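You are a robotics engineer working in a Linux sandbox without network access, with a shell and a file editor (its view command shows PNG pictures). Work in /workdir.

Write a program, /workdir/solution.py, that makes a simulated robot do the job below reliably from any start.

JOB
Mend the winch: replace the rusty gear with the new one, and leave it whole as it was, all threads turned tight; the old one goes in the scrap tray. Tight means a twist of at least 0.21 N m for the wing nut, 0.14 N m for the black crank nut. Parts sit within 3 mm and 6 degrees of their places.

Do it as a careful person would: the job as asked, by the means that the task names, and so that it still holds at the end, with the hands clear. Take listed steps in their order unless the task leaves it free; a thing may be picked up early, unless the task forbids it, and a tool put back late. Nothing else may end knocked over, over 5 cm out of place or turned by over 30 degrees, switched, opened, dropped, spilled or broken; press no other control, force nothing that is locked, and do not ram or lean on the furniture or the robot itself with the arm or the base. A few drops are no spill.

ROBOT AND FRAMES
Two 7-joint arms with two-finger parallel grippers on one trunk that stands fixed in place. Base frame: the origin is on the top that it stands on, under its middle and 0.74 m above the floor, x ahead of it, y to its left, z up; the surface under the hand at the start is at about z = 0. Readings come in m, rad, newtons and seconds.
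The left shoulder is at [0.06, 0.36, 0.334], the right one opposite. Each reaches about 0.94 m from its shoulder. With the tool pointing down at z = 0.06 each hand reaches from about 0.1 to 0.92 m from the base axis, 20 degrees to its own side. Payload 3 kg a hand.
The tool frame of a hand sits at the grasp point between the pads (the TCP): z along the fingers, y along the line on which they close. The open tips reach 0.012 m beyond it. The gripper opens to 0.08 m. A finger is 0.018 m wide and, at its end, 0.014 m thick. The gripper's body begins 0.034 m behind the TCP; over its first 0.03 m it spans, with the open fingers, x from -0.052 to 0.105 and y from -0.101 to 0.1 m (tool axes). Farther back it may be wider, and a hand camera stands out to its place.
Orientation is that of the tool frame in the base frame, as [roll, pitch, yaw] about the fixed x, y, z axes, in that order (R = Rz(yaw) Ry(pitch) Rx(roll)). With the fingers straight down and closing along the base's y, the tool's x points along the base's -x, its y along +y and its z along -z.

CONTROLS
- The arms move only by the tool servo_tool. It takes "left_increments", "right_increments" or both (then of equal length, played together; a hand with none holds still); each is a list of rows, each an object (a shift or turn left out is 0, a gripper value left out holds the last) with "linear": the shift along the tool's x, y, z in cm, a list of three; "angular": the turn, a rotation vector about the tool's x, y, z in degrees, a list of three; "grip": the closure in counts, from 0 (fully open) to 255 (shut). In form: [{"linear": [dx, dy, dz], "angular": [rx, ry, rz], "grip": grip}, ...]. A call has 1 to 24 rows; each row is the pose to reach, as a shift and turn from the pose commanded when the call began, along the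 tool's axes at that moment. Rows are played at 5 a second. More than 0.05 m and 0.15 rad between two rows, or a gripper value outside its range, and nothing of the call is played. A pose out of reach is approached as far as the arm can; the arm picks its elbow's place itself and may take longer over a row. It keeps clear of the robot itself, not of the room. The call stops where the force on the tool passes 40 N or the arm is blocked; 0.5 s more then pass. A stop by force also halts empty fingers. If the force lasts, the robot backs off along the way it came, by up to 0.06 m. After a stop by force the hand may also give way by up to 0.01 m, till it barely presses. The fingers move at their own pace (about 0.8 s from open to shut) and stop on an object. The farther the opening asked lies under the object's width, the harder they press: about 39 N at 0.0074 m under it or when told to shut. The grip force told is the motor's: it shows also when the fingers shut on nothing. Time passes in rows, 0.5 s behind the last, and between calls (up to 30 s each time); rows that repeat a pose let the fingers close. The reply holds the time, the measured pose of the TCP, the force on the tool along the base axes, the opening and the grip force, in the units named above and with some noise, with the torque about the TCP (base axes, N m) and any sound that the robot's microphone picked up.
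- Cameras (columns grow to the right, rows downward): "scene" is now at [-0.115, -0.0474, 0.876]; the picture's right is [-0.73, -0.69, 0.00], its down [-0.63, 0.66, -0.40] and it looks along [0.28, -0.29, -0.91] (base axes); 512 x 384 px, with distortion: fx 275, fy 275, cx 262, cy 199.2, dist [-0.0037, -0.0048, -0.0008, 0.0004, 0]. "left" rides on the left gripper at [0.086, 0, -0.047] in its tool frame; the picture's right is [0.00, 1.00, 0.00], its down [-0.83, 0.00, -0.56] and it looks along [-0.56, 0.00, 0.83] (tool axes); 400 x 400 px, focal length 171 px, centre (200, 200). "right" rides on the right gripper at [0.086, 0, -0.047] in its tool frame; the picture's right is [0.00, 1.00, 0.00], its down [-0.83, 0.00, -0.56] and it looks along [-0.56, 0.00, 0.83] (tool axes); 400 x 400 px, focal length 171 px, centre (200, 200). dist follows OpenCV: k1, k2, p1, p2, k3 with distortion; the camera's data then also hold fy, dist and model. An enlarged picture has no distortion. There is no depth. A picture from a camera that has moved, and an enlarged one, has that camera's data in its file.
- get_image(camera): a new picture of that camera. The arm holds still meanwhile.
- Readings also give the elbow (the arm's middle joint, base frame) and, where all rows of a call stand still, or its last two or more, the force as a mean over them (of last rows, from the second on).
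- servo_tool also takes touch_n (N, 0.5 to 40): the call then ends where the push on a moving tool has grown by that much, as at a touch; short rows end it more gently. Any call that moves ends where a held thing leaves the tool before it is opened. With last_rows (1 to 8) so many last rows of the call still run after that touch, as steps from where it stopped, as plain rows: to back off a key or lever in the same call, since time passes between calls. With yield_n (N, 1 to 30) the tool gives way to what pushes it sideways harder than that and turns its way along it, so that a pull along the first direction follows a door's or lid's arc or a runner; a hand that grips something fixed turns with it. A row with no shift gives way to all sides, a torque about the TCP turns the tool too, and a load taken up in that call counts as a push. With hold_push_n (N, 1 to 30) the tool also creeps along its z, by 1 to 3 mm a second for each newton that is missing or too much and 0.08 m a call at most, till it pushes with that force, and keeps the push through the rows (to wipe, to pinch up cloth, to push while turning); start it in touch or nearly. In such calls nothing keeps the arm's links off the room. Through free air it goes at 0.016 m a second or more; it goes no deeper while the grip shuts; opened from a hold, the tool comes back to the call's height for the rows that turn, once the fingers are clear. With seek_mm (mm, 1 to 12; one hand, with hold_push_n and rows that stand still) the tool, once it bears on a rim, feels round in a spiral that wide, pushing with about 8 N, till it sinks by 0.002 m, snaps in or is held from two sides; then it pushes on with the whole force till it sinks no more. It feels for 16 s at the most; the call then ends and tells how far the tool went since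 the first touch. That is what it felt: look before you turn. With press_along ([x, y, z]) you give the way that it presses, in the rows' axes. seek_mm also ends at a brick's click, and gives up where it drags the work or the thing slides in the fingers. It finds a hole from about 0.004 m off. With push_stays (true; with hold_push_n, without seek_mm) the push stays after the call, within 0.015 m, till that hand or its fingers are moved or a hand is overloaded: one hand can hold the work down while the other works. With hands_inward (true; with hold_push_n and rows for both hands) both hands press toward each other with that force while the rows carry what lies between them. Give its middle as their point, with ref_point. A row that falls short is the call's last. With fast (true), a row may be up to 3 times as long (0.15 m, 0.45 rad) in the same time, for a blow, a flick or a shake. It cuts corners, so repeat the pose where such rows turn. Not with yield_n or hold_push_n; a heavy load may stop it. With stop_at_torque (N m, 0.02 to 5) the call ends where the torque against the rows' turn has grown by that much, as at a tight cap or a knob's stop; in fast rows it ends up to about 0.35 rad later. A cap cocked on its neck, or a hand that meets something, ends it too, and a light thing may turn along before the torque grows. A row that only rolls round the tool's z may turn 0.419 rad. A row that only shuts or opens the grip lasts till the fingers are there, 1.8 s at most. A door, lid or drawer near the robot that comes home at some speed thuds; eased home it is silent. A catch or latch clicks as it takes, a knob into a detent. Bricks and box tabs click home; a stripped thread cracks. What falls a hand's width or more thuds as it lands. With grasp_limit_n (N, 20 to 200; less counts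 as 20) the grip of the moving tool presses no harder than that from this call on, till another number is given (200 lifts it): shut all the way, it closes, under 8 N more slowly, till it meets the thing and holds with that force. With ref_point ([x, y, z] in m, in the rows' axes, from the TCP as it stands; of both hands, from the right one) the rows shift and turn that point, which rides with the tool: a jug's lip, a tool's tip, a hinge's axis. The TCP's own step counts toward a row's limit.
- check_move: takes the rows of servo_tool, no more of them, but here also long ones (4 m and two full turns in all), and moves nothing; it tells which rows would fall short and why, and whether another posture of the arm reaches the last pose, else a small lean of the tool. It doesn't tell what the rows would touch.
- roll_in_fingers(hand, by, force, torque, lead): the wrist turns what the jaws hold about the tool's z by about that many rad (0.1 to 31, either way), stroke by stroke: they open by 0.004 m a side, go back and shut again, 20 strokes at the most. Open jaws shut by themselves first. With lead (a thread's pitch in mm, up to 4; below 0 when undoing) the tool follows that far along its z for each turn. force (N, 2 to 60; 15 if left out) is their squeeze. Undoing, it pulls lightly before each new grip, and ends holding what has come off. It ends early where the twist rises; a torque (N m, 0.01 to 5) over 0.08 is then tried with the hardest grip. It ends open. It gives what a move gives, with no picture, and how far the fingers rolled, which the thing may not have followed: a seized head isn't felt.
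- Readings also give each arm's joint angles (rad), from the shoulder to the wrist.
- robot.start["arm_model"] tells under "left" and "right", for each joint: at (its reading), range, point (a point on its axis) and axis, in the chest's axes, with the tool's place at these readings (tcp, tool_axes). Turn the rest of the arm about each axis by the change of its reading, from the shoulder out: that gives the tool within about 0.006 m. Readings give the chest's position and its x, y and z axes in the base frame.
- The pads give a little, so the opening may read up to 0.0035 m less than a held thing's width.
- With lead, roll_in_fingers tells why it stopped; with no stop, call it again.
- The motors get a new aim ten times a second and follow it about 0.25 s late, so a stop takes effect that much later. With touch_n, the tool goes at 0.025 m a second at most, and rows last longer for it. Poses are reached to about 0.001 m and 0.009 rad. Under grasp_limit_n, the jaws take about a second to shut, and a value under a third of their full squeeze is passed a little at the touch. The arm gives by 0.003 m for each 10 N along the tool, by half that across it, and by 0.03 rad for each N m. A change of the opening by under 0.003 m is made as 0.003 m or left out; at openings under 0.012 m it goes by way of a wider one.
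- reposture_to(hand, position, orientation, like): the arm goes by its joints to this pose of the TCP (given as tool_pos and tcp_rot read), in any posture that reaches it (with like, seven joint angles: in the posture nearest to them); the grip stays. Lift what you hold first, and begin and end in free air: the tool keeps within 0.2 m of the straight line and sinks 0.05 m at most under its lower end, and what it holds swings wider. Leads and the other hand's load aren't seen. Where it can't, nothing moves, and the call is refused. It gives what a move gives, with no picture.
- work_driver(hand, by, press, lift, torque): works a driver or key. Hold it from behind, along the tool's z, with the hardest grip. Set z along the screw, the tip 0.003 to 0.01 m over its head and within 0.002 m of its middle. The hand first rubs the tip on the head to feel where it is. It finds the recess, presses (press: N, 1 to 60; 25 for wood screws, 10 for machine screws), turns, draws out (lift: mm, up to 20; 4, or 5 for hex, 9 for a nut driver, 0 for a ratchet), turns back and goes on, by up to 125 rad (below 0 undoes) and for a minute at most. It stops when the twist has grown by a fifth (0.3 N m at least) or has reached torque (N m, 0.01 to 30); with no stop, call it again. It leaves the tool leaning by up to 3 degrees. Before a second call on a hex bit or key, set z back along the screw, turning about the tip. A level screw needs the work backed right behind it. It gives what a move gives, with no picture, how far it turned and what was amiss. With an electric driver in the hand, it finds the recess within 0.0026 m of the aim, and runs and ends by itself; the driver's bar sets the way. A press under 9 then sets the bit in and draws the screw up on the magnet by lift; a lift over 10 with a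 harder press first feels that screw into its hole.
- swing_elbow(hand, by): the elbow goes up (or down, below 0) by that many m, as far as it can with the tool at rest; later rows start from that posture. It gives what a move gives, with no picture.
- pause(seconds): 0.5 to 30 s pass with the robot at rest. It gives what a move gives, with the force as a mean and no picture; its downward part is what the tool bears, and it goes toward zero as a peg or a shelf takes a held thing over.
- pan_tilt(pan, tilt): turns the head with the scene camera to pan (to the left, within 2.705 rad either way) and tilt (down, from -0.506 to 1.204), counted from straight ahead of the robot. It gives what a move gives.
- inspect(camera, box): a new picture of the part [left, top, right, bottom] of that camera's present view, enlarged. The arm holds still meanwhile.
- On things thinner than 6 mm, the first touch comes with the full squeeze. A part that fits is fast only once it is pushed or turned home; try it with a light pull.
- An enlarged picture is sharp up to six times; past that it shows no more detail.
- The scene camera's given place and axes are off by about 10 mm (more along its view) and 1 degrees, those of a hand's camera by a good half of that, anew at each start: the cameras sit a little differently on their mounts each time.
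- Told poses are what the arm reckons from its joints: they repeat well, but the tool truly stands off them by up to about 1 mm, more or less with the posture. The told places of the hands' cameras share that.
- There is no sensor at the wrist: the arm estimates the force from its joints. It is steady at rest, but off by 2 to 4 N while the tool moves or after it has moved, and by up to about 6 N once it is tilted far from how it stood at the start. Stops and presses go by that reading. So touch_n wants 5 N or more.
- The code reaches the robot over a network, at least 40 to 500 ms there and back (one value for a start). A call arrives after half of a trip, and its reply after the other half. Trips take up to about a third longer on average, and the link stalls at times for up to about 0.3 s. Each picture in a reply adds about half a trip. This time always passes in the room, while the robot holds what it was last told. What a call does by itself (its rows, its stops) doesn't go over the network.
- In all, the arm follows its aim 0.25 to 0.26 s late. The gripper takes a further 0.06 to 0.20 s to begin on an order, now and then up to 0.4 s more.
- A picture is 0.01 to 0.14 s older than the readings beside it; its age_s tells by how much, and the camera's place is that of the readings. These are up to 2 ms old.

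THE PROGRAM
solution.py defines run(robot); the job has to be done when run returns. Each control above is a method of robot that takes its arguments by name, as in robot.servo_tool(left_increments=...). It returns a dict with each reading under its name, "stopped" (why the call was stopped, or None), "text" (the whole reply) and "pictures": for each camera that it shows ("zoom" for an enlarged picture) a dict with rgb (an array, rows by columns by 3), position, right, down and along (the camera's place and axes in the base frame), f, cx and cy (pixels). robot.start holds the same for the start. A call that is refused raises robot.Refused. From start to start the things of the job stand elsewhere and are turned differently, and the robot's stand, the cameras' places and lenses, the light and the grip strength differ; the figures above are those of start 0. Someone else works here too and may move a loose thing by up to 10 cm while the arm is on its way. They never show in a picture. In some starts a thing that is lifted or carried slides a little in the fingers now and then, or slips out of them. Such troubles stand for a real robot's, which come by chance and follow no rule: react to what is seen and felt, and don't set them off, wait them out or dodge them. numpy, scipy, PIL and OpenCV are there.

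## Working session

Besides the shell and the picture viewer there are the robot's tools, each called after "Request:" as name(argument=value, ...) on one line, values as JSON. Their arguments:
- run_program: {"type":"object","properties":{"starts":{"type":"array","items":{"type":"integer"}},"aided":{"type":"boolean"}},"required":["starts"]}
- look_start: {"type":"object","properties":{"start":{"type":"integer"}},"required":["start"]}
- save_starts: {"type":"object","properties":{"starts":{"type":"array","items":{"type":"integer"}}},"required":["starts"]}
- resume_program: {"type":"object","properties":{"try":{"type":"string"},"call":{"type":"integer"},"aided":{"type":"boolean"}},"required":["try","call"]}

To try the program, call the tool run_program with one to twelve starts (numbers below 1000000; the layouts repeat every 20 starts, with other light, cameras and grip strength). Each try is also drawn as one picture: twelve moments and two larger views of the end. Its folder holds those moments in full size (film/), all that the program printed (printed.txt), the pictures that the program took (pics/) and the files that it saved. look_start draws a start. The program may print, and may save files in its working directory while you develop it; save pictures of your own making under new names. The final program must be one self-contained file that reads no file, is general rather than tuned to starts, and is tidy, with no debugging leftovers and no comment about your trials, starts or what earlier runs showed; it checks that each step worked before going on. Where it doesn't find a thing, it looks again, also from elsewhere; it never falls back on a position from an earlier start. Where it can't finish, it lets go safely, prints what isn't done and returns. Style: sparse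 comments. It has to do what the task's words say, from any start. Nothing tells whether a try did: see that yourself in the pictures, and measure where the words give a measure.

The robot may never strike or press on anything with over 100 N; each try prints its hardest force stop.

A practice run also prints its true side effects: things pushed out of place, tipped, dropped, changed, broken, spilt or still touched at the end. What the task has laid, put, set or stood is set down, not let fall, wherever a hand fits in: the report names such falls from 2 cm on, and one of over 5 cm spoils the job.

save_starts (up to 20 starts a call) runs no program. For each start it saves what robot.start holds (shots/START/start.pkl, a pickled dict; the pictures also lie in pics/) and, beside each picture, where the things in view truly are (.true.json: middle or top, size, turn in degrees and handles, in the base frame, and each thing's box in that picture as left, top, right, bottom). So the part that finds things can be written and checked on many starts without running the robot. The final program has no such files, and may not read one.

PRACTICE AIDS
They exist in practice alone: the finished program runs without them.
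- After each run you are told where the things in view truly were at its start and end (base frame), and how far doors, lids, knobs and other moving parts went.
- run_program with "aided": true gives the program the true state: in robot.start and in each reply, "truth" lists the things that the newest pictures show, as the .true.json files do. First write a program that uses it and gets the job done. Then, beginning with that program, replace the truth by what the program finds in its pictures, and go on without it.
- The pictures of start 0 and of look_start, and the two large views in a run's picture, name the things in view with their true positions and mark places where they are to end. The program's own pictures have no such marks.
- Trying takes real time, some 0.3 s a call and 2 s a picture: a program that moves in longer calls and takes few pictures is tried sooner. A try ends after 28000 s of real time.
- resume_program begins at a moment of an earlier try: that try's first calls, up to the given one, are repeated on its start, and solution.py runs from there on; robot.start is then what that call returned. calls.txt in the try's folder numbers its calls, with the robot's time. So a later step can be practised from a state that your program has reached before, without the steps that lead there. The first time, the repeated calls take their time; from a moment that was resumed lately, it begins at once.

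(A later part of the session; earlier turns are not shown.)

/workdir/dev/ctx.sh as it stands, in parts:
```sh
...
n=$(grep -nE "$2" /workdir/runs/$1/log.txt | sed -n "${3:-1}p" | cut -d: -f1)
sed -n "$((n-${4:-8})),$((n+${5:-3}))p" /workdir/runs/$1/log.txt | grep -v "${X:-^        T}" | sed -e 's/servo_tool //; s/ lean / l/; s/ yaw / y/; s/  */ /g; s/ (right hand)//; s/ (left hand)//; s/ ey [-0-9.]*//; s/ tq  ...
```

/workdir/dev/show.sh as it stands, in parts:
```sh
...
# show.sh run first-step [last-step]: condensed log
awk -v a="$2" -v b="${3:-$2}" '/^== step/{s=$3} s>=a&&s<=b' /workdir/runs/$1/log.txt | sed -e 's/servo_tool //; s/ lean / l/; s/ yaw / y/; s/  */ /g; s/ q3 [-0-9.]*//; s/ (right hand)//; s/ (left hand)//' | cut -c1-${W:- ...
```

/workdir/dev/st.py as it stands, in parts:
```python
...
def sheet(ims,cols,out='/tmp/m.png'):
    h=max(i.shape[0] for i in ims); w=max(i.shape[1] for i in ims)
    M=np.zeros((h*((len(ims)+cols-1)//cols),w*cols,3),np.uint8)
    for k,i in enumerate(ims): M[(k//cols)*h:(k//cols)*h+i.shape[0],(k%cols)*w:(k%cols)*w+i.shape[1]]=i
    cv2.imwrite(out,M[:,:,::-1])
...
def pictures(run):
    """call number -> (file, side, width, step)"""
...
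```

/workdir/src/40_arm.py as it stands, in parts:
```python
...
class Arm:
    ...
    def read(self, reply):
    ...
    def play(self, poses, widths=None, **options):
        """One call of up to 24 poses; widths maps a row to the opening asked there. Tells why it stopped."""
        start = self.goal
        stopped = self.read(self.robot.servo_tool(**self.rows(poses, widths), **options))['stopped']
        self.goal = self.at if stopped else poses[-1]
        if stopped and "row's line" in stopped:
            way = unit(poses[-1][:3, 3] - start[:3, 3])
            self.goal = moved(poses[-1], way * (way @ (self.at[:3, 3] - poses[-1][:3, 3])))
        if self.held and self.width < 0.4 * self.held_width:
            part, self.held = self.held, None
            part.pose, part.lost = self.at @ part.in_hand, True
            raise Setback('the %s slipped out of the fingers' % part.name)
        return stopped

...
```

View /workdir/runs/035_start164/film.png

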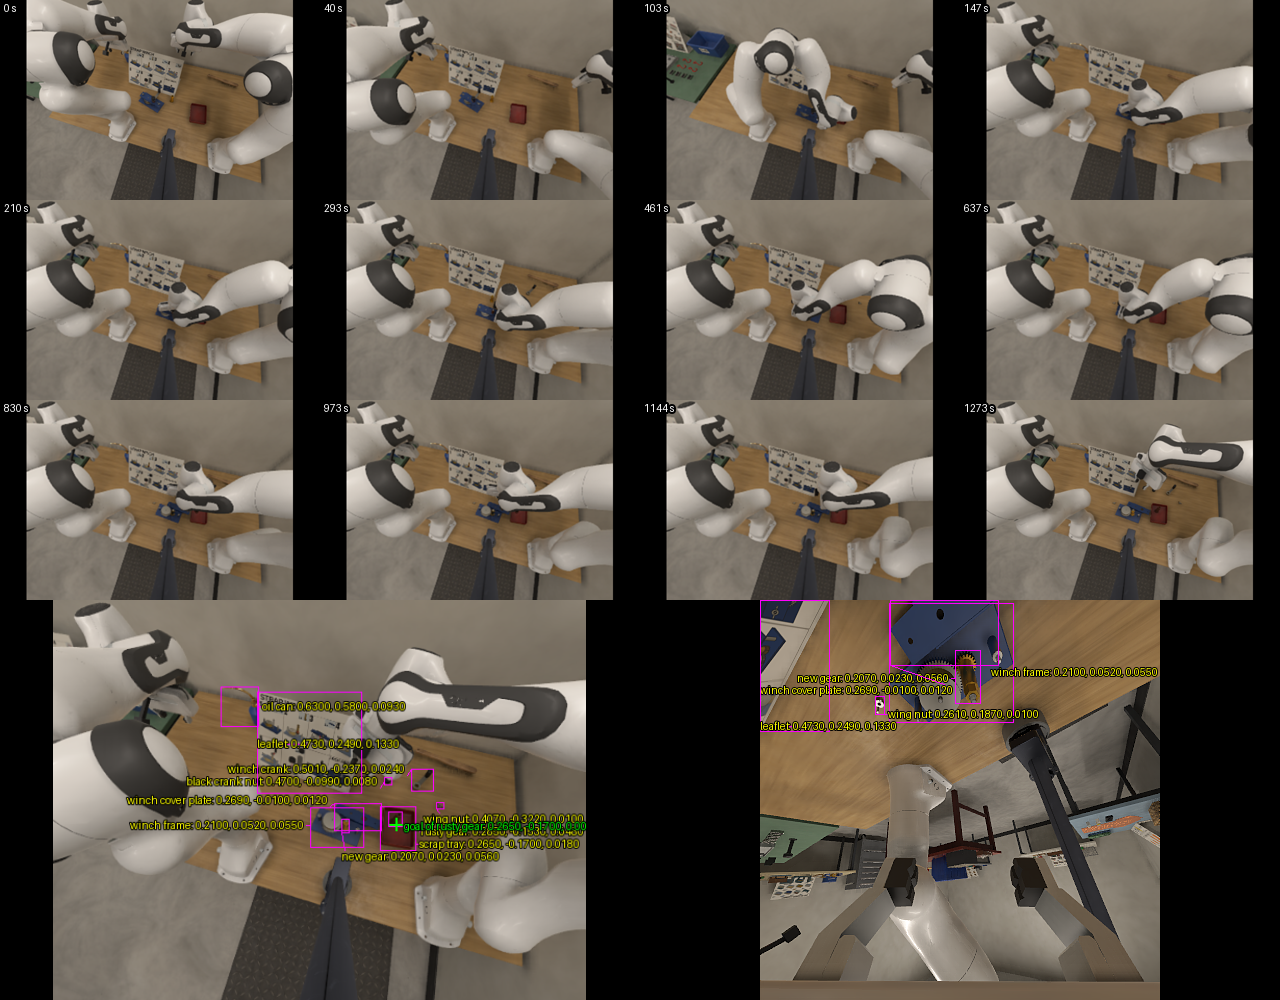

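```bash
cd /workdir; sed -n 385,625p runs/035_start164/log.txt | sed -e 's/servo_tool //; s/ lean / l/; s/ yaw / y/; s/  */ /g; s/ q3 [-0-9.]*//; s/ (right hand)//; s/ (left hand)//; s/ q7.*ey [-0-9.]*//' | grep -v 'inspect' | cut -c1-150
```

```text
 #263 right=1 t563 [217.3 127.9 135.0] y27.1 l0.4 f[ 1. 0. -1.] tq 0.05 w 18.2
 #264 right=14 touch=8 t566 [217.2 128.1 88.0] y27.1 l0.4 f[ 1. 0. -0.] tq 0.10 w 18.2
 #265 right=1 t567 [217.2 128.0 88.0] y27.1 l0.4 f[ 1. -0. -0.] tq 0.10 w 2.2
 #266 right=10 t570 [217.2 127.7 88.5] y-153.0 l0.4 f[-0. 1. -2.] tq -0.01 w 2.2
 #267 right=2 t571 [217.3 127.9 92.1] y-153.1 l0.4 f[ 0. 0. -1.] tq 0.00 w 2.2
 #268 right=2 t572 [217.3 127.7 93.9] y-153.1 l0.4 f[ 1. 1. -1.] tq -0.04 w 2.2
 > lift right wing nut
 #269 right=4 touch=12 t573 [217.4 127.8 111.1] y-153.2 l0.4 f[-0. 2. -2.] tq -0.09 w 2.2
 > park wing nut 
 > choose wing nut 
 plan ('right', '[0.0 0.0 24.0] y0.0 l0.0', '[270.0 200.0 0.0] yaw 90.0 lean 0.0')
 > set_down right 
 #270 right=16 t577 [266.3 195.9 51.6] y96.5 l0.5 f[1. 1. 0.] tq 0.16 w 0.0 STOP row 16: the held thing left the tool; the commanded pose is now the m
 SLID? wing nut [ 8.1 6. 27.1] tilt 0 vs 0.5
 T wing nut [0.261, 0.187, 0.01] y-72.0 t0 z0.0
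!! Trying again: the wing nut slipped out of the fingers
 > recover
 #271 right=1 t578 [266.0 195.4 51.5] y96.6 l0.3 f[ 2. 1. -0.] tq 0.08 w 6.0
 #272 right=3 t579 [266.1 195.6 134.8] y96.6 l0.3 f[ 0. 1. -1.] tq -0.07 w 6.0
 > find wing nut
 #273 right=4 t581 [270.3 194.2 200.1] y114.5 l0.2 f[ 1. 0. -1.] tq -0.06 w 6.0
 #274 swing_elbow hand=right by=0.2 t582 [269.8 194.6 200.3] y114.4 l0.2 f[ 0. 0. -1.] tq -0.02 w 6.0
 > on_seat right wing nut
 > guesses right wing nut 0.1200
 match n298 [260.6 187.6 0.0] y108.1 l0.0 q 0.72 (0.5s)
 match n298 [260.1 181.5 7.4] y88.1 l89.2 q 0.19 (1.0s)
 match n298 [267.8 202.6 7.3] y-62.6 l89.8 q 0.18 (0.8s)
 match n298 [267.7 204.6 7.4] y-34.8 l88.4 q 0.21 (0.7s)
 match n298 [260.9 187.3 11.4] y-153.2 l122.5 q 0.22 (0.7s)
 match n298 [262.5 185.3 18.8] y-11.8 l179.1 q 0.42 (0.8s)
 match n298 [260.6 187.6 0.0] y108.2 l0.0 q 0.73 (0.6s)
 match n298 [264.9 185.8 7.4] y-146.6 l90.6 q 0.20 (0.6s)
 match n298 [264.8 185.8 7.4] y-125.0 l89.9 q 0.19 (0.6s)
 match n298 [264.8 185.8 7.4] y-104.4 l90.7 q 0.21 (0.9s)
 match n298 [261.3 186.9 11.4] y-133.1 l122.5 q 0.25 (2.0s)
 match n298 [262.1 185.1 18.8] y-163.8 l177.5 q 0.45 (1.0s)
 match n298 [185.9 120.6 9.0] y11.3 l0.0 q 0.06 (0.3s)
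 match n298 [214.5 136.6 58.0] y127.7 l0.0 q 0.19 (0.6s)
 match n298 [185.9 130.8 16.4] y-16.0 l89.5 q 0.28 (0.2s)
 match n298 [208.5 144.2 65.4] y-25.0 l93.8 q 0.24 (0.7s)
 match n298 [185.3 129.6 16.3] y-1.1 l89.6 q 0.31 (0.3s)
 match n298 [228.3 142.3 65.4] y-5.6 l94.1 q 0.25 (0.7s)
 match n298 [185.0 129.6 16.4] y20.1 l90.0 q 0.00 (0.3s)
 match n298 [208.6 144.2 65.4] y13.1 l93.3 q 0.24 (2.2s)
 match n298 [185.7 126.8 20.4] y0.0 l120.3 q 0.00 (0.3s)
 match n298 [217.3 127.8 69.4] y-167.0 l118.6 q 0.16 (1.1s)
 match n298 [186.0 120.2 27.8] y2.8 l180.0 q 0.00 (0.3s)
 match n298 [229.1 134.2 76.8] y-161.1 l179.2 q 0.17 (0.6s)
 match n298 [182.1 135.0 9.0] y113.8 l0.0 q 0.28 (0.3s)
 match n298 [214.0 136.2 58.0] y131.4 l0.0 q 0.19 (0.3s)
 match n298 [188.4 149.1 16.4] y-18.5 l89.2 q 0.59 (0.3s)
 match n298 [208.7 143.8 65.4] y-26.5 l90.5 q 0.20 (0.5s)
 match n298 [186.6 149.4 16.3] y1.0 l89.9 q 0.59 (0.3s)
 match n298 [208.3 144.2 65.3] y-3.9 l93.0 q 0.24 (0.5s)
 match n298 [177.5 148.4 16.4] y36.6 l89.4 q 0.33 (0.3s)
 match n298 [206.2 117.3 65.4] y-161.3 l90.1 q 0.18 (0.5s)
 match n298 [189.8 145.5 20.4] y-30.9 l120.4 q 0.43 (0.2s)
 match n298 [201.6 137.2 69.4] y84.2 l120.7 q 0.21 (0.4s)
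 match n298 [183.1 139.7 27.8] y40.2 l178.7 q 0.45 (0.2s)
 match n298 [213.0 135.5 76.8] y160.0 l176.9 q 0.16 (0.5s)
 match n298 [242.1 79.3 9.0] y57.3 l0.0 q 0.50 (0.2s)
 match n298 [255.6 91.4 58.0] y74.0 l0.0 q 0.35 (0.3s)
 match n298 [232.3 76.8 16.4] y67.6 l90.2 q 0.32 (0.3s)
 match n298 [261.4 91.2 65.4] y-91.5 l89.6 q 0.33 (0.5s)
 match n298 [263.7 82.8 16.4] y-97.0 l90.0 q 0.31 (0.3s)
 match n298 [261.0 92.6 65.4] y-84.4 l89.9 q 0.34 (0.5s)
 match n298 [263.5 82.5 16.4] y-76.5 l88.9 q 0.31 (0.3s)
 match n298 [261.1 93.1 65.4] y-64.8 l89.9 q 0.34 (0.5s)
 match n298 [248.8 86.0 20.4] y-87.7 l117.1 q 0.44 (0.3s)
 match n298 [263.5 88.2 69.4] y-78.7 l119.8 q 0.31 (0.5s)
 match n298 [247.8 85.8 27.8] y65.0 l176.6 q 0.32 (0.4s)
 match n298 [258.8 94.5 76.8] y-85.1 l179.1 q 0.35 (0.6s)
 match n298 [233.8 65.9 9.0] y142.7 l0.0 q 0.42 (0.2s)
 match n298 [253.8 81.5 58.0] y63.3 l0.0 q 0.32 (0.3s)
 match n298 [220.1 66.5 16.4] y-20.1 l90.0 q 0.00 (0.2s)
 match n298 [249.6 95.0 65.4] y15.6 l89.0 q 0.32 (0.4s)
 match n298 [220.1 66.5 16.4] y0.0 l90.0 q 0.00 (0.2s)
 match n298 [261.6 87.6 65.4] y-75.3 l89.1 q 0.35 (0.5s)
 match n298 [220.1 66.5 16.4] y20.1 l90.0 q 0.00 (0.2s)
 match n298 [258.9 69.4 65.4] y-99.8 l88.1 q 0.29 (0.5s)
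 match n298 [220.6 64.1 20.4] y0.0 l120.3 q 0.00 (0.2s)
 match n298 [260.8 84.5 69.4] y-111.5 l121.2 q 0.34 (0.5s)
 match n298 [220.8 57.5 27.8] y0.0 l180.0 q 0.00 (0.2s)
 match n298 [253.2 86.4 76.8] y132.1 l179.4 q 0.32 (0.4s)
 #289 right=14 t618 [270.3 194.8 200.2] y-148.1 l0.1 f[ 0. 2. -0.] tq -0.04 w 6.0
 #290 swing_elbow hand=right by=0.2 t620 [270.0 195.0 200.6] y-148.3 l0.1 f[ 0. 2. -0.] tq 0.02 w 6.0
 > on_seat right wing nut
 > second_look right wing nut 
 match n298 [260.7 187.5 0.0] y108.4 l0.0 q 0.68 (0.2s)
 match n298 [260.9 187.5 0.3] y108.5 l0.5 q 0.70 (0.2s)
 second 0.73 [260.7 187.5 0.0] y108.4 l0.0
 > second_look right wing nut 
 match n298 [260.7 187.5 0.0] y108.3 l0.0 q 0.67 (0.2s)
 match n298 [260.9 187.5 0.4] y108.4 l0.7 q 0.70 (0.2s)
 second 0.74 [260.7 187.5 0.0] y108.3 l0.0
 > second_look right wing nut 
 match n298 [244.3 77.0 9.0] y70.4 l0.0 q 0.54 (0.2s)
 match n298 [240.4 77.2 4.1] y57.7 l4.3 q 0.63 (0.1s)
 second 0.34 [244.3 77.0 9.0] y70.4 l0.0
 > second_look right wing nut 
 match n298 [233.8 66.0 9.0] y142.4 l0.0 q 0.37 (0.2s)
 match n298 [233.7 65.6 7.9] y142.8 l0.7 q 0.42 (0.1s)
 second 0.32 [233.8 66.0 9.0] y142.4 l0.0
== step 8 take_off cover plate after call 298
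 > park cover plate 
 > choose cover plate 
 plan ('right', '[-30.0 0.0 15.5] y180.0 l0.0', '[370.0 -420.0 0.0] yaw -150.0 lean 0.0')
 > grasp right cover plate 
 #299 right=18 t631 [212.5 82.4 134.6] y84.3 l0.4 f[ 1. 2. -0.] tq -0.05 w 64.5
 match n1866 [209.6 52.2 0.0] y-95.5 l0.0 q 0.70 (0.4s)
 > trace_fitted cover plate
 match n1074 [209.6 52.1 54.4] y-95.5 l0.2 q 0.79 (0.2s)
 #302 right=1 t633 [212.6 82.5 134.6] y84.5 l0.3 f[1. 2. 0.] tq -0.04 w 64.5
 #303 right=2 t634 [212.2 81.9 94.4] y84.5 l0.1 f[0. 1. 0.] tq -0.07 w 64.5
 match n1866 [209.7 52.1 0.1] y-95.6 l0.0 q 0.72 (0.4s)
 > trace_fitted cover plate
 match n1074 [209.7 52.1 54.3] y-95.6 l0.1 q 0.80 (0.2s)
 #306 right=1 t637 [212.2 81.7 94.5] y84.5 l0.2 f[ 0. 1. -0.] tq -0.06 w 64.5
 #307 right=8 touch=8 t639 [212.4 82.3 69.5] y84.5 l0.2 f[ 1. 1. -0.] tq 0.07 w 64.5
 #308 right=1 t641 [212.5 82.2 69.6] y84.5 l0.2 f[1. 2. 0.] tq 0.03 w 51.7
 > lift right cover plate
 #309 right=15 touch=12 t644 [212.4 82.0 142.4] y84.5 l0.3 f[ 0. 2. -3.] tq 0.01 w 51.7
 > set_down right 
 #310 right=5 t646 [253.1 -24.9 120.7] y78.8 l0.1 f[-0. 2. 0.] tq 0.10 w 0.0 STOP row 5: the held thing left the tool; the commanded pose is now the m
 SLID? winch cover plate [-46.5 -17.2 98. ] tilt 167 vs 0.1
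 T new gear [0.325, 0.057, 0.044] y30.0 t0 z0.0
 T winch cover plate [0.273, -0.012, 0.013] y-103.0 t167 z-0.001
 T scrap tray [0.265, -0.171, 0.018] y-174.0 t0 z0.0
!! Trying again: the cover plate slipped out of the fingers
 > recover
 #311 right=1 t647 [253.0 -24.8 120.6] y78.8 l0.1 f[-0. 1. 0.] tq 0.10 w 6.0
 #312 right=1 t648 [252.7 -25.0 135.1] y78.8 l0.1 f[-0. 0. -2.] tq 0.02 w 6.0
 > find cover plate
 #313 right=5 t649 [244.2 -55.0 200.7] y103.8 l0.5 f[2. 2. 1.] tq 0.00 w 6.0
 > on_seat right cover plate
 > guesses right cover plate 0.1200
 match n1074 [274.1 -10.5 0.0] y-103.1 l0.0 q 0.38 (0.7s)
 match n1074 [275.6 -14.0 22.8] y-106.4 l15.9 q 0.41 (0.7s)
 match n1074 [274.1 -20.9 22.8] y-103.2 l14.7 q 0.40 (0.7s)
 match n1074 [273.6 -11.2 9.0] y-103.0 l0.0 q 0.48 (0.8s)
 match n1074 [275.5 -14.5 31.7] y-103.3 l15.4 q 0.39 (0.7s)
 match n1074 [275.4 -14.2 31.8] y75.3 l13.0 q 0.37 (0.8s)
 #320 right=14 t661 [244.8 -54.8 199.6] y-158.6 l0.2 f[ 0. 1. -1.] tq -0.08 w 6.0
 > on_seat right cover plate
 > second_look right cover plate 
 match n1074 [275.2 -12.0 22.8] y-104.1 l14.6 q 0.39 (0.7s)
 match n1074 [275.5 -12.1 19.3] y-104.2 l6.8 q 0.46 (0.6s)
 second 0.40 [275.2 -12.0 22.8] y-104.1 l14.6
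 > second_look right cover plate 
 match n1074 [273.6 -11.8 9.0] y-103.0 l0.0 q 0.42 (0.7s)
 match n1074 [273.7 -11.6 12.9] y-103.1 l7.3 q 0.59 (0.6s)
 second 0.51 [273.7 -11.6 12.9] y-103.1 l7.3
 > guesses right cover plate 0.1200
 match n1074 [271.9 -15.3 0.0] y-102.9 l0.0 q 0.29 (0.7s)
 match n1074 [274.4 -19.6 22.8] y-106.9 l13.3 q 0.33 (0.7s)
 match n1074 [273.7 -18.7 22.8] y76.0 l13.6 q 0.34 (0.7s)
 match n1074 [272.7 -11.9 0.0] y-102.9 l0.0 q 0.31 (0.8s)
 match n1074 [275.6 -20.0 22.8] y-106.2 l14.6 q 0.34 (0.7s)
 match n1074 [275.0 -12.4 22.8] y-101.9 l14.7 q 0.41 (0.7s)
 #331 right=24 t680 [245.1 -55.2 199.4] y27.9 l0.1 f[ 1. 1. -1.] tq 0.04 w 6.0
 #332 right=3 t681 [245.0 -55.3 199.8] y6.0 l0.1 f[ 1. 1. -1.] tq -0.02 w 6.0
 > on_seat right cover plate
 > second_look right cover plate 
 match n1074 [276.6 -12.9 22.7] y-100.1 l14.6 q 0.30 (0.7s)
 match n1074 [277.7 -13.3 30.8] y-103.2 l14.3 q 0.26 (0.6s)
 second 0.26 [276.6 -12.9 22.7] y-100.1 l14.6
 > guesses right cover plate 0.1500
 T wing nut [0.261, 0.187, 0.01] y-72.0 t0 z0.0 & [0.407, -0.322, 0.01] y-119.0 t0 z0.0
 T wing nut [0.261, 0.187, 0.01] y-72.0 t0 z0.0
 match n1074 [279.1 -9.8 -0.0] y-101.1 l0.0 q 0.33 (0.7s)
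 match n1074 [270.2 -12.7 22.8] y-101.9 l11.6 q 0.36 (0.8s)
 match n1074 [268.7 -13.8 22.8] y-108.2 l14.3 q 0.32 (0.7s)
 match n1074 [230.9 47.3 9.0] y81.5 l0.0 q 0.41 (0.7s)
 match n1074 [250.4 -22.5 58.0] y79.9 l0.0 q 0.26 (0.7s)
 match n1074 [258.4 -32.1 31.8] y-97.5 l15.7 q 0.30 (0.7s)
 match n1074 [246.8 -16.1 80.8] y-94.4 l14.4 q 0.26 (0.7s)
 match n1074 [258.4 -32.1 31.8] y81.6 l14.8 q 0.32 (0.7s)
 match n1074 [246.8 -17.0 80.8] y87.0 l15.2 q 0.26 (0.7s)
 #341 right=20 t698 [244.7 -55.3 300.7] y149.6 l0.2 f[ 0. 1. -1.] tq -0.13 w 6.0
 > on_seat right cover plate
 > second_look right cover plate 
 match n1074 [232.6 47.4 9.0] y81.8 l0.0 q 0.33 (0.5s)
 match n1074 [230.3 47.5 8.3] y80.6 l3.7 q 0.32 (0.4s)
 second 0.33 [232.6 47.4 9.0] y81.8 l0.0
 > guesses right cover plate 0.3500
 match n1074 [272.4 -12.5 -0.0] y-102.9 l0.0 q 0.41 (0.7s)
 match n1074 [276.1 -14.1 22.8] y-105.9 l13.7 q 0.47 (0.7s)
 match n1074 [274.3 -14.4 22.8] y75.9 l13.7 q 0.42 (0.7s)
 match n1074 [273.4 -11.4 9.0] y-103.0 l0.0 q 0.55 (0.7s)
 match n1074 [275.7 -15.0 22.8] y-105.6 l15.0 q 0.41 (0.7s)
 match n1074 [274.5 -12.9 22.8] y-102.1 l13.0 q 0.44 (0.7s)
 match n1074 [392.8 142.8 0.0] y85.9 l0.0 q 0.32 (0.7s)
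 match n1074 [392.3 112.2 22.8] y81.6 l15.5 q 0.37 (0.7s)
 match n1074 [388.4 112.4 22.7] y-95.2 l15.7 q 0.49 (0.6s)
 #352 right=13 t715 [245.4 -55.1 299.6] y57.5 l0.2 f[ 0. 2. -1.] tq -0.01 w 6.0
 > on_seat right cover plate
 > second_look right cover plate 
 match n1074 [274.2 -12.2 22.8] y-103.1 l7.6 q 0.46 (0.6s)
 match n1074 [273.4 -10.7 10.6] y-103.6 l8.1 q 0.55 (0.6s)
 second 0.45 [274.2 -12.2 22.8] y-103.1 l7.6
 > second_look right cover plate 
 match n1074 [274.6 -11.4 9.0] y-103.3 l0.0 q 0.43 (0.7s)
 match n1074 [274.8 -12.3 16.7] y-103.4 l2.0 q 0.62 (0.6s)
 second 0.53 [274.8 -12.3 16.7] y-103.4 l2.0
 > second_look right cover plate 
 match n1074 [388.6 114.5 22.7] y-95.2 l16.2 q 0.28 (0.7s)
 match n1074 [388.5 112.8 22.1] y-95.1 l15.6 q 0.29 (0.6s)
 second 0.22 [388.6 114.5 22.7] y-95.2 l16.2
```

```bash
cd /workdir; sed -n 701,812p runs/035_start164/log.txt | sed -e 's/servo_tool //; s/ lean / l/; s/ yaw / y/; s/  */ /g; s/ q3 [-0-9.]*//; s/ (right hand)//; s/ (left hand)//; s/ q7.*ey [-0-9.]*//' | cut -c1-130; cat dev/st.py
```

```text
== step 11 put_on cover plate after call 400
 > choose cover plate 
 plan None
 > park cover plate 
 > choose cover plate 
 plan None
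 > choose cover plate 
 plan ('right', '[-30.0 0.0 17.8] y-120.0 l18.9', '[490.0 -160.0 0.0] yaw 180.0 lean 0.0')
 > grasp right cover plate 
 #401 right=1 t784 [207.1 24.6 135.1] y113.6 l0.1 f[ 0. 2. -1.] tq -0.05 w 30.7
 #402 right=1 t785 [207.0 24.4 138.7] y113.6 l0.1 f[-1. 1. -3.] tq -0.07 w 30.7
 #403 right=5 t787 [282.1 16.8 134.9] y136.6 l21.2 f[ 1. 2. -1.] tq -0.02 w 37.7
 #405 inspect camer=right box=[105, 0, 399, 294]
 match n1074 [273.7 -11.8 16.7] y-98.8 l3.4 q 0.33 (0.3s)
 match n1074 [273.9 -10.4 16.6] y-99.0 l3.9 q 0.31 (0.3s)
!! Trying again: the cover plate is not where it was
 > recover
 #406 right=1 t790 [282.1 16.8 134.8] y136.5 l21.0 f[ 1. 2. -1.] tq 0.00 w 43.7
 > find cover plate
 #407 right=6 t792 [274.6 -10.2 200.1] y103.4 l0.1 f[ 2. 0. -0.] tq -0.07 w 43.7
 > on_seat right cover plate
 > guesses right cover plate 0.1200
 #409 inspect camer=right box=[42, 0, 357, 315]
 #411 inspect camer=right box=[69, 15, 334, 280]
 match n1074 [270.7 -10.6 0.0] y-101.1 l0.0 q 0.33 (0.7s)
 match n1074 [272.6 -11.8 22.8] y-101.7 l12.4 q 0.40 (0.7s)
 match n1074 [272.6 -11.5 22.7] y-96.5 l12.0 q 0.41 (0.7s)
 #413 inspect camer=right box=[88, 16, 357, 285]
 match n1074 [269.7 -9.5 9.0] y-98.9 l0.0 q 0.52 (0.8s)
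 match n1074 [273.5 -10.7 31.7] y81.6 l12.5 q 0.41 (0.7s)
 match n1074 [272.5 -10.6 31.8] y-97.0 l12.4 q 0.41 (0.8s)
 #415 inspect camer=right box=[0, 109, 210, 319]
 match n1074 [392.8 136.2 -0.0] y85.9 l0.0 q 0.41 (0.8s)
 match n1074 [389.6 169.1 22.7] y-90.6 l14.3 q 0.31 (0.8s)
 match n1074 [391.4 169.8 22.8] y87.5 l14.1 q 0.32 (0.7s)
 #416 right=14 t807 [274.7 -9.7 199.6] y-158.8 l0.2 f[-0. 1. -2.] tq 0.16 w 43.7
 > on_seat right cover plate
 > second_look right cover plate 
 #418 inspect camer=right box=[117, 67, 290, 240]
 match n1074 [273.8 -10.7 22.8] y-95.7 l8.7 q 0.35 (0.7s)
 match n1074 [272.1 -10.3 18.6] y-97.5 l4.7 q 0.42 (0.7s)
 second 0.35 [273.8 -10.7 22.8] y-95.7 l8.7
 > second_look right cover plate 
 #420 inspect camer=right box=[112, 64, 278, 230]
 match n1074 [269.7 -10.0 9.0] y-98.9 l0.0 q 0.45 (0.7s)
 match n1074 [270.2 -10.3 14.0] y-98.8 l8.2 q 0.67 (0.7s)
 second 0.59 [270.2 -10.3 14.0] y-98.8 l8.2
 > second_look right cover plate 
 #422 inspect camer=right box=[0, 0, 227, 227]
 match n1074 [392.4 136.5 -0.0] y85.9 l0.0 q 0.47 (0.6s)
 match n1074 [392.4 137.0 0.2] y85.9 l1.1 q 0.49 (0.5s)
 second 0.48 [392.4 136.5 -0.0] y85.9 l0.0
 > guesses right cover plate 0.1200
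 #424 inspect camer=right box=[49, 0, 356, 307]
 #426 inspect camer=right box=[72, 20, 334, 282]
 match n1074 [268.3 -7.4 0.0] y81.2 l0.0 q 0.30 (0.7s)
 match n1074 [274.2 -13.8 22.8] y-102.3 l10.9 q 0.39 (0.7s)
 match n1074 [273.2 -6.0 22.8] y-96.7 l16.4 q 0.43 (0.7s)
 #428 inspect camer=right box=[41, 26, 304, 289]
 match n1074 [270.2 -12.0 9.0] y-101.6 l0.0 q 0.36 (0.7s)
 match n1074 [274.7 -13.7 22.8] y-103.0 l13.7 q 0.37 (0.7s)
 match n1074 [276.0 -9.0 22.8] y-95.9 l12.6 q 0.35 (0.7s)
 #429 right=24 t828 [275.1 -10.0 199.6] y27.7 l0.1 f[0. 1. 0.] tq -0.04 w 43.7
 #430 right=3 t829 [274.5 -10.0 200.4] y6.0 l0.1 f[-0. 1. 0.] tq 0.02 w 43.7
 #431 swing_elbow hand=right by=0.2 t830 [274.6 -9.9 200.4] y6.2 l0.1 f[-0. 1. 0.] tq 0.02 w 43.7
 > on_seat right cover plate
 > second_look right cover plate 
 #433 inspect camer=right box=[106, 58, 288, 240]
 match n1074 [275.0 -6.6 22.7] y-98.5 l16.9 q 0.27 (0.7s)
 match n1074 [273.3 -6.8 24.8] y-97.2 l16.9 q 0.29 (0.6s)
 second 0.22 [275.0 -6.6 22.7] y-98.5 l16.9
 > guesses right cover plate 0.1500
 #435 inspect camer=right box=[13, 0, 382, 369]
 T wing nut [0.261, 0.187, 0.01] y-72.0 t0 z0.0 & [0.407, -0.322, 0.01] y-119.0 t0 z0.0
 #437 inspect camer=right box=[68, 18, 331, 281]
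 T wing nut [0.261, 0.187, 0.01] y-72.0 t0 z0.0
 match n1074 [272.3 -11.7 -0.0] y-97.2 l0.0 q 0.30 (0.7s)
 match n1074 [257.5 -6.4 58.0] y85.2 l0.0 q 0.22 (0.7s)
 match n1074 [267.1 -2.0 22.8] y74.6 l12.5 q 0.36 (0.7s)
 match n1074 [257.9 14.9 80.7] y78.5 l14.0 q 0.23 (0.7s)
 match n1074 [266.0 -10.7 22.8] y-101.6 l11.4 q 0.36 (0.7s)
 match n1074 [254.8 -4.7 80.8] y-102.6 l15.8 q 0.25 (0.7s)
 #439 inspect camer=right box=[72, 0, 380, 308]
 match n1074 [231.5 47.8 9.0] y-97.9 l0.0 q 0.36 (0.7s)
 match n1074 [256.5 -4.3 58.0] y-97.8 l0.0 q 0.26 (0.7s)
 match n1074 [260.2 -22.7 31.8] y-95.5 l14.0 q 0.29 (0.8s)
 match n1074 [242.8 -7.9 80.7] y-78.4 l14.1 q 0.26 (0.7s)
 match n1074 [259.2 -23.8 31.8] y85.8 l14.1 q 0.28 (0.8s)
 match n1074 [249.9 -27.8 80.8] y-98.3 l14.7 q 0.28 (0.8s)
 #441 inspect camer=right box=[169, 147, 356, 334]
 match n1074 [464.6 104.3 -0.0] y-170.4 l0.0 q 0.32 (0.7s)
 match n1074 [453.2 84.7 22.8] y-171.0 l15.5 q 0.41 (0.7s)
 match n1074 [429.4 91.9 22.8] y-166.2 l14.1 q 0.36 (0.7s)
 #442 right=20 t853 [274.7 -9.9 300.0] y149.3 l0.1 f[ 1. 0. -1.] tq -0.07 w 43.7
 > on_seat right cover plate
 > choose cover plate 
 plan None
 > park cover plate 
 > choose cover plate 
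 plan None
 > choose cover plate 
 plan ('right', '[-30.0 0.0 17.8] y-120.0 l18.9', '[490.0 -160.0 0.0] yaw 180.0 lean 0.0')
 > grasp right cover plate 
 #443 right=5 t855 [277.1 19.1 171.8] y140.5 l26.2 f[ 0. 3. -1.] tq 0.08 w 37.7
 #445 inspect camer=right box=[101, 0, 396, 295]
 match n1074 [270.7 -10.1 13.9] y-98.8 l12.6 q 0.72 (0.3s)
 #446 right=1 t857 [278.4 19.0 172.4] y140.1 l30.3 f[ 1. 3. -2.] tq -0.01 w 37.7
 #447 right=4 t859 [278.4 18.9 55.0] y140.2 l30.4 f[ 2. 2. -1.] tq -0.05 w 37.7
 #449 inspect camer=right box=[59, 0, 399, 340]
 match n1074 [267.5 -10.0 13.8] y-100.7 l12.9 q 0.39 (0.3s)
 match n1074 [267.8 -10.1 13.8] y-100.6 l12.9 q 0.39 (0.3s)
!! Trying again: the cover plate is not where it was
import glob,json,sys,os,pickle,zlib,io
for _f in sorted(glob.glob('/workdir/src/*.py')):
    exec(compile(open(_f).read(),_f,'exec'),globals())
np.set_printoptions(precision=4,suppress=True,linewidth=200)
class _U(pickle.Unpickler):
    def persistent_load(self,n): return globals()[n]
def state(run,n):
    return _U(io.BytesIO(zlib.decompress(open('/workdir/runs/%s/job%02d.bin'%(run,n),'rb').read()))).load()
def loadpic(f):
    f=f.replace('.png','').replace('.json','')
    if not f.startswith('/'): f='/workdir/runs/'+f
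    p=json.load(open(f+'.json')); p={k:(np.array(v) if isinstance(v,list) else v) for k,v in p.items()}
    p['rgb']=cv2.imread(f+'.png')[:,:,::-1].copy(); p['name']=f
    return p
def sheet(ims,cols,out='/tmp/m.png'):
    h=max(i.shape[0] for i in ims); w=max(i.shape[1] for i in ims)
    M=np.zeros((h*((len(ims)+cols-1)//cols),w*cols,3),np.uint8)
    for k,i in enumerate(ims): M[(k//cols)*h:(k//cols)*h+i.shape[0],(k%cols)*w:(k%cols)*w+i.shape[1]]=i
    cv2.imwrite(out,M[:,:,::-1])
def draw(v,items,sc=2,col=(0,255,0)):
    im=cv2.resize(v.rgb,None,fx=sc,fy=sc,interpolation=cv2.INTER_CUBIC)
    im=(255*(im/255.)**0.7).astype(np.uint8)
    for k,(s,T) in enumerate(items):
        _,uv,n=v.visible(s,T,[o for j,o in enumerate(items) if j!=k])
        for u in uv: cv2.circle(im,(int((u[0]*sc-.5)*16),int((u[1]*sc-.5)*16)),16,col,-1,cv2.LINE_AA,4)
    return im
def pp(T): return '[%.1f %.1f %.1f] yaw %.1f lean %.1f' % (*(T[:3, 3] * 1000), math.degrees(heading(T)), math.degrees(lean(T)))
import re
def pictures(run):
    """call number -> (file, side, width, step)"""
    files=sorted((f for f in glob.glob('/workdir/runs/%s/pics/*.png'%run) if not os.path.basename(f).startswith('000')),key=lambda f:int(os.path.basename(f).split('_')[0]))
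    out={}; at={}; w={'left':.08,'right':.08}; step=0; calls=[]
    for l in open('/workdir/runs/%s/log.txt'%run):
        if l.startswith('== step'): step=int(l.split()[2])
        m=re.match(r'  #(\d+) (\w+) (\w+)=(\w+)',l)
        if not m: continue
        if m[2]=='servo_tool':
            x=re.search(r' w ([-\d.]+)',l)
            if x: w[m[3].strip('_')]=float(x[1])/1000
            x=re.search(r' t\d+ \[(.*?)\]',l)
            if x: at[m[3].strip('_')]=np.array(x[1].split(),float)/1000
        if m[2] in('inspect','get_image'): calls.append((int(m[1]),m[4],w.get(m[4]),step,at.get(m[4])))
    for f,c in zip(files[len(files)-len(calls):],calls): out[c[0]]=(f,)+c[1:]
    return out
def last_state(run):
    return state(run,int(sorted(glob.glob('/workdir/runs/%s/job*.bin'%run))[-1][-6:-4]))
def getview(run,call,job=None):
    f,side,w,step,at=pictures(run)[call]; job=job or last_state(run)
    return View(loadpic(f),[a for a in job.arms if a.side==side][0].mount,w,at)
Shape.roughness=0.00025
def rectify(v,T,a,b,px=0.0001,grid=0.005):
    xs=np.arange(a[0],a[1],px); ys=np.arange(b[0],b[1],px)
    P=np.stack(np.broadcast_arrays(xs[None],ys[:,None],0*xs[None]),-1)
    im=sample(v.rgb,v.project(apply(T,P))); im=(255*(im/255.)**0.6).astype(np.uint8); o=im.copy()
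    for k in range(-100,100):
        x=int((k*grid-a[0])/px); y=int((k*grid-b[0])/px)
        cv2.line(o,(x,0),(x,len(ys)),(0,255,0) if k else (255,0,0),1); cv2.line(o,(0,y),(len(xs),y),(0,255,0) if k else (255,0,0),1)
    im=cv2.addWeighted(im,0.75,o,0.25,0)
    for k in range(-100,100,2):
        x=int((k*grid-a[0])/px); y=int((k*grid-b[0])/px)
        cv2.putText(im,'%g'%round(k*grid*1000),(x,12),0,0.4,(255,255,0)); cv2.putText(im,'%g'%round(k*grid*1000),(0,y),0,0.4,(255,255,0))
    return im
def fieldmap(f,marks=(),box=(-.05,.75,-.5,.5),sc=4):
    im=cv2.applyColorMap(((f+.005)/.15*255).clip(0,255).astype(np.uint8),cv2.COLORMAP_TURBO)[:,:,::-1]
    im=cv2.resize(im,None,fx=sc,fy=sc,interpolation=cv2.INTER_NEAREST)
    def px(p): return int(((p[1]+1)/.005+.5)*sc),int(((p[0]+.15)/.005+.5)*sc)
    for p in marks: cv2.circle(im,px(p),2,(255,255,255),-1)
    (a,b),(c,d)=px((box[0],box[2])),px((box[1],box[3]))
    return im[b:d,a:c][::-1,::-1].copy()
```

```bash
cd /workdir; for r in runs/0[2-3]*; do [ -f $r/log.txt ] || continue; n=$(grep -c '^== step' $r/log.txt); a=$(grep -c 'left the tool' $r/log.txt); b=$(grep -c 'slid True' $r/log.txt); c=$(grep -c 'not where it was' $r/log.txt); [ $n -ge 8 ] && echo "$(basename $r) steps $n slip $a slid $b moved $c"; done | awk '{n++; if($5>0||$7>0||$9>0) print} END{print n}'; grep -h -B0 -A3 'left the tool' runs/*/log.txt | grep -v '^--' | cut -c1-140 | head -60
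```

```text
022_start10 steps 11 slip 0 slid 0 moved 1
025_start10 steps 11 slip 0 slid 0 moved 1
025_start5 steps 12 slip 0 slid 1 moved 0
026_start105 steps 17 slip 0 slid 2 moved 0
026_start110 steps 9 slip 0 slid 0 moved 2
026_start116 steps 12 slip 1 slid 0 moved 0
030_start126 steps 17 slip 1 slid 0 moved 0
030_start129 steps 17 slip 1 slid 0 moved 0
030_start135 steps 17 slip 0 slid 2 moved 1
031_start128 steps 17 slip 1 slid 1 moved 0
031_start131 steps 17 slip 2 slid 0 moved 0
031_start133 steps 17 slip 0 slid 3 moved 1
031_start134 steps 17 slip 0 slid 0 moved 1
031_start137 steps 17 slip 1 slid 2 moved 1
031_start138 steps 8 slip 0 slid 1 moved 0
031_start139 steps 17 slip 2 slid 0 moved 0
034_start153 steps 17 slip 0 slid 0 moved 3
034_start158 steps 9 slip 1 slid 1 moved 0
035_start163 steps 17 slip 0 slid 0 moved 2
035_start164 steps 11 slip 2 slid 2 moved 8
035_start171 steps 17 slip 0 slid 1 moved 0
035_start178 steps 17 slip 0 slid 2 moved 0
41
  #342 servo_tool left_=10 t759 [394.4 163.8 71.8] yaw -15.5 lean 0.2 f[ 3.  1. -0.] tq -0.10 w 0.0 q3 -0.05 q7 0.22 STOP row 7 (left hand):
        SLID? wing nut [-27.5  -7.5  50.7] tilt 90 vs 0.3
        T wing nut [0.419, 0.149, 0.007] y20.0 t90 z-0.005 & [0.41, -0.08, 0.01] y0.0 t0 z0.0
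!! Trying again: the wing nut slipped out of the fingers
  #499 servo_tool left_=1 t1074 [262.0 -196.9 82.7] yaw -87.8 lean 0.1 f[-1. -1.  2.] tq 0.11 w 14.0 q3 0.59 q7 0.06 q2 0.62 ey 0.18 STOP ro
        T wing nut [0.326, -0.059, 0.067] y-44.0 t0 z0.058 & [0.262, -0.196, 0.067] y-66.0 t0 z0.058
  #500 servo_tool left_=2 stop_=0.45 t1076 [262.3 -196.2 82.3] yaw -92.9 lean 0.1 f[-0. -1.  2.] tq -0.10 w 14.0 q3 0.60 q7 -0.02 q2 0.63 ey
   > twist wing nut
  #489 servo_tool right=1 t904 [298.9 19.9 81.5] yaw 135.4 lean 0.1 f[ 0. -1. -1.] tq 0.60 w 12.3 q3 -0.63 q7 -1.70 q2 0.30 ey -0.20 STOP ro
        T wing nut [0.278, 0.171, 0.067] y-10.0 t0 z0.058 & [0.3, 0.02, 0.068] y-16.0 t0 z0.058
  #490 servo_tool right=2 stop_=0.45 t904 [298.8 20.0 81.5] yaw 130.4 lean 0.1 f[-2. -0. -4.] tq 0.53 w 12.0 q3 -0.64 q7 -1.62 q2 0.30 ey -0
   > twist wing nut
  #465 servo_tool left_=1 t945 [322.6 -131.6 81.6] yaw -61.7 lean 0.3 f[1. 1. 0.] tq 0.29 w 10.3 q3 0.48 q7 0.29 q2 0.50 ey 0.21 STOP row 1 
        T new gear [0.313, -0.237, 0.056] y145.0 t0 z0.012
        T wing nut [0.322, -0.132, 0.068] y-39.0 t0 z0.058 & [0.209, -0.021, 0.01] y-120.0 t0 z0.0
  #466 servo_tool left_=5 stop_=0.45 t947 [322.6 -131.7 81.7] yaw -77.1 lean 0.1 f[-1.  2.  0.] tq 0.51 w 15.4 q3 0.52 q7 0.06 q2 0.52 ey 0.
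  #423 servo_tool right=1 t906 [215.0 151.1 83.0] yaw 161.2 lean 0.4 f[ 0.  0. -0.] tq -0.28 w 14.3 q3 -0.18 q7 -1.65 q2 0.40 ey -0.17 STOP 
        T wing nut [0.215, 0.15, 0.067] y0.0 t0 z0.058 & [0.431, -0.1, 0.01] y150.0 t0 z0.0
  #424 servo_tool right=4 stop_=0.45 t908 [214.6 150.2 81.9] yaw 150.3 lean 0.3 f[0. 0. 1.] tq -0.08 w 13.9 q3 -0.21 q7 -1.47 q2 0.41 ey -0.
        T wing nut [0.215, 0.15, 0.067] y-11.0 t0 z0.058 & [0.431, -0.1, 0.01] y150.0 t0 z0.0
  #501 servo_tool right=1 t1077 [296.8 22.1 83.7] yaw 130.8 lean 0.2 f[1. 1. 2.] tq 0.04 w 13.9 q3 -0.65 q7 -1.61 q2 0.30 ey -0.20 STOP row 
        T new gear [0.271, 0.061, 0.056] y-117.0 t0 z0.012
        T winch cover plate [0.255, 0.086, 0.06] y-57.0 t0 z0.054
        T wing nut [0.215, 0.15, 0.067] y-22.0 t0 z0.058 & [0.297, 0.022, 0.067] y-29.0 t0 z0.058
  #418 servo_tool right=1 t773 [437.9 168.2 26.6] yaw -157.4 lean 18.9 f[-1.  3.  1.] tq 0.10 w 0.0 q3 0.03 q7 -1.92 q2 0.73 ey -0.15 STOP r
        T wing nut [0.44, 0.17, 0.01] y-154.0 t4 z-0.001
!! Trying again: the fingers missed the wing nut
   > recover
  #537 servo_tool left_=2 stop_=0.45 t1052 [164.8 -107.1 82.0] yaw -91.7 lean 0.2 f[ 0. -1. -0.] tq -0.03 w 14.4 q3 0.75 q7 0.20 q2 0.42 ey 
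        T wing nut [0.296, -0.03, 0.067] y-46.0 t0 z0.058 & [0.164, -0.106, 0.067] y-67.0 t0 z0.058
!! Trying again: the hand was stopped on the wing nut
   > recover
  #549 servo_tool left_=2 stop_=0.45 t1070 [164.7 -106.4 81.7] yaw -105.5 lean 0.2 f[ 0. -1. -2.] tq 0.80 w 13.6 q3 0.44 q7 -0.24 q2 0.33 ey
        T wing nut [0.296, -0.03, 0.067] y-46.0 t0 z0.058 & [0.164, -0.106, 0.067] y-74.0 t0 z0.058
!! Trying again: the hand was stopped on the wing nut
   > recover
  #45 servo_tool right=24 t82 [254.1 -57.9 58.5] yaw 169.4 lean 28.3 f[ 2.  0. -1.] tq 0.13 w 0.0 q3 0.31 q7 -2.66 q2 0.23 ey -0.26 STOP row
        T winch frame [0.148, -0.073, 0.055] y24.0 t0 z0.0
        T winch cover plate [0.148, -0.073, 0.06] y24.0 t0 z0.054
        T winch crank [0.161, -0.029, 0.106] y24.0 t2 z0.08
  #270 servo_tool right=16 t577 [266.3 195.9 51.6] yaw 96.5 lean 0.5 f[1. 1. 0.] tq 0.16 w 0.0 q3 0.54 q7 -0.08 q2 0.69 ey -0.17 STOP row 16
        SLID? wing nut [ 8.1  6.  27.1] tilt 0 vs 0.5
        T wing nut [0.261, 0.187, 0.01] y-72.0 t0 z0.0
!! Trying again: the wing nut slipped out of the fingers
  #310 servo_tool right=5 t646 [253.1 -24.9 120.7] yaw 78.8 lean 0.1 f[-0.  2.  0.] tq 0.10 w 0.0 q3 0.11 q7 -0.34 q2 -0.02 ey -0.29 STOP ro
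        SLID? winch cover plate [-46.5 -17.2  98. ] tilt 167 vs 0.1
        T new gear [0.325, 0.057, 0.044] y30.0 t0 z0.0
        T winch cover plate [0.273, -0.012, 0.013] y-103.0 t167 z-0.001
```

```bash
cd /workdir; ls runs/035_start164; python3 - <<'E'
exec(open('dev/st.py').read())
P=pictures('035_start164')
ims=[]
for c in (317,319,322,411,445,449):
    if c in P:
        im=cv2.imread(P[c][0])[:,:,::-1]; ims.append(cv2.resize((255*(im/255.)**.7).astype(np.uint8),(480,480)))
sheet(ims,3)
E
```

```text
calls.txt
film
film.png
job01.bin
job02.bin
job03.bin
job04.bin
job05.bin
job06.bin
job07.bin
job08.bin
job09.bin
job10.bin
job11.bin
log.txt
pics
printed.txt
solution.py
```

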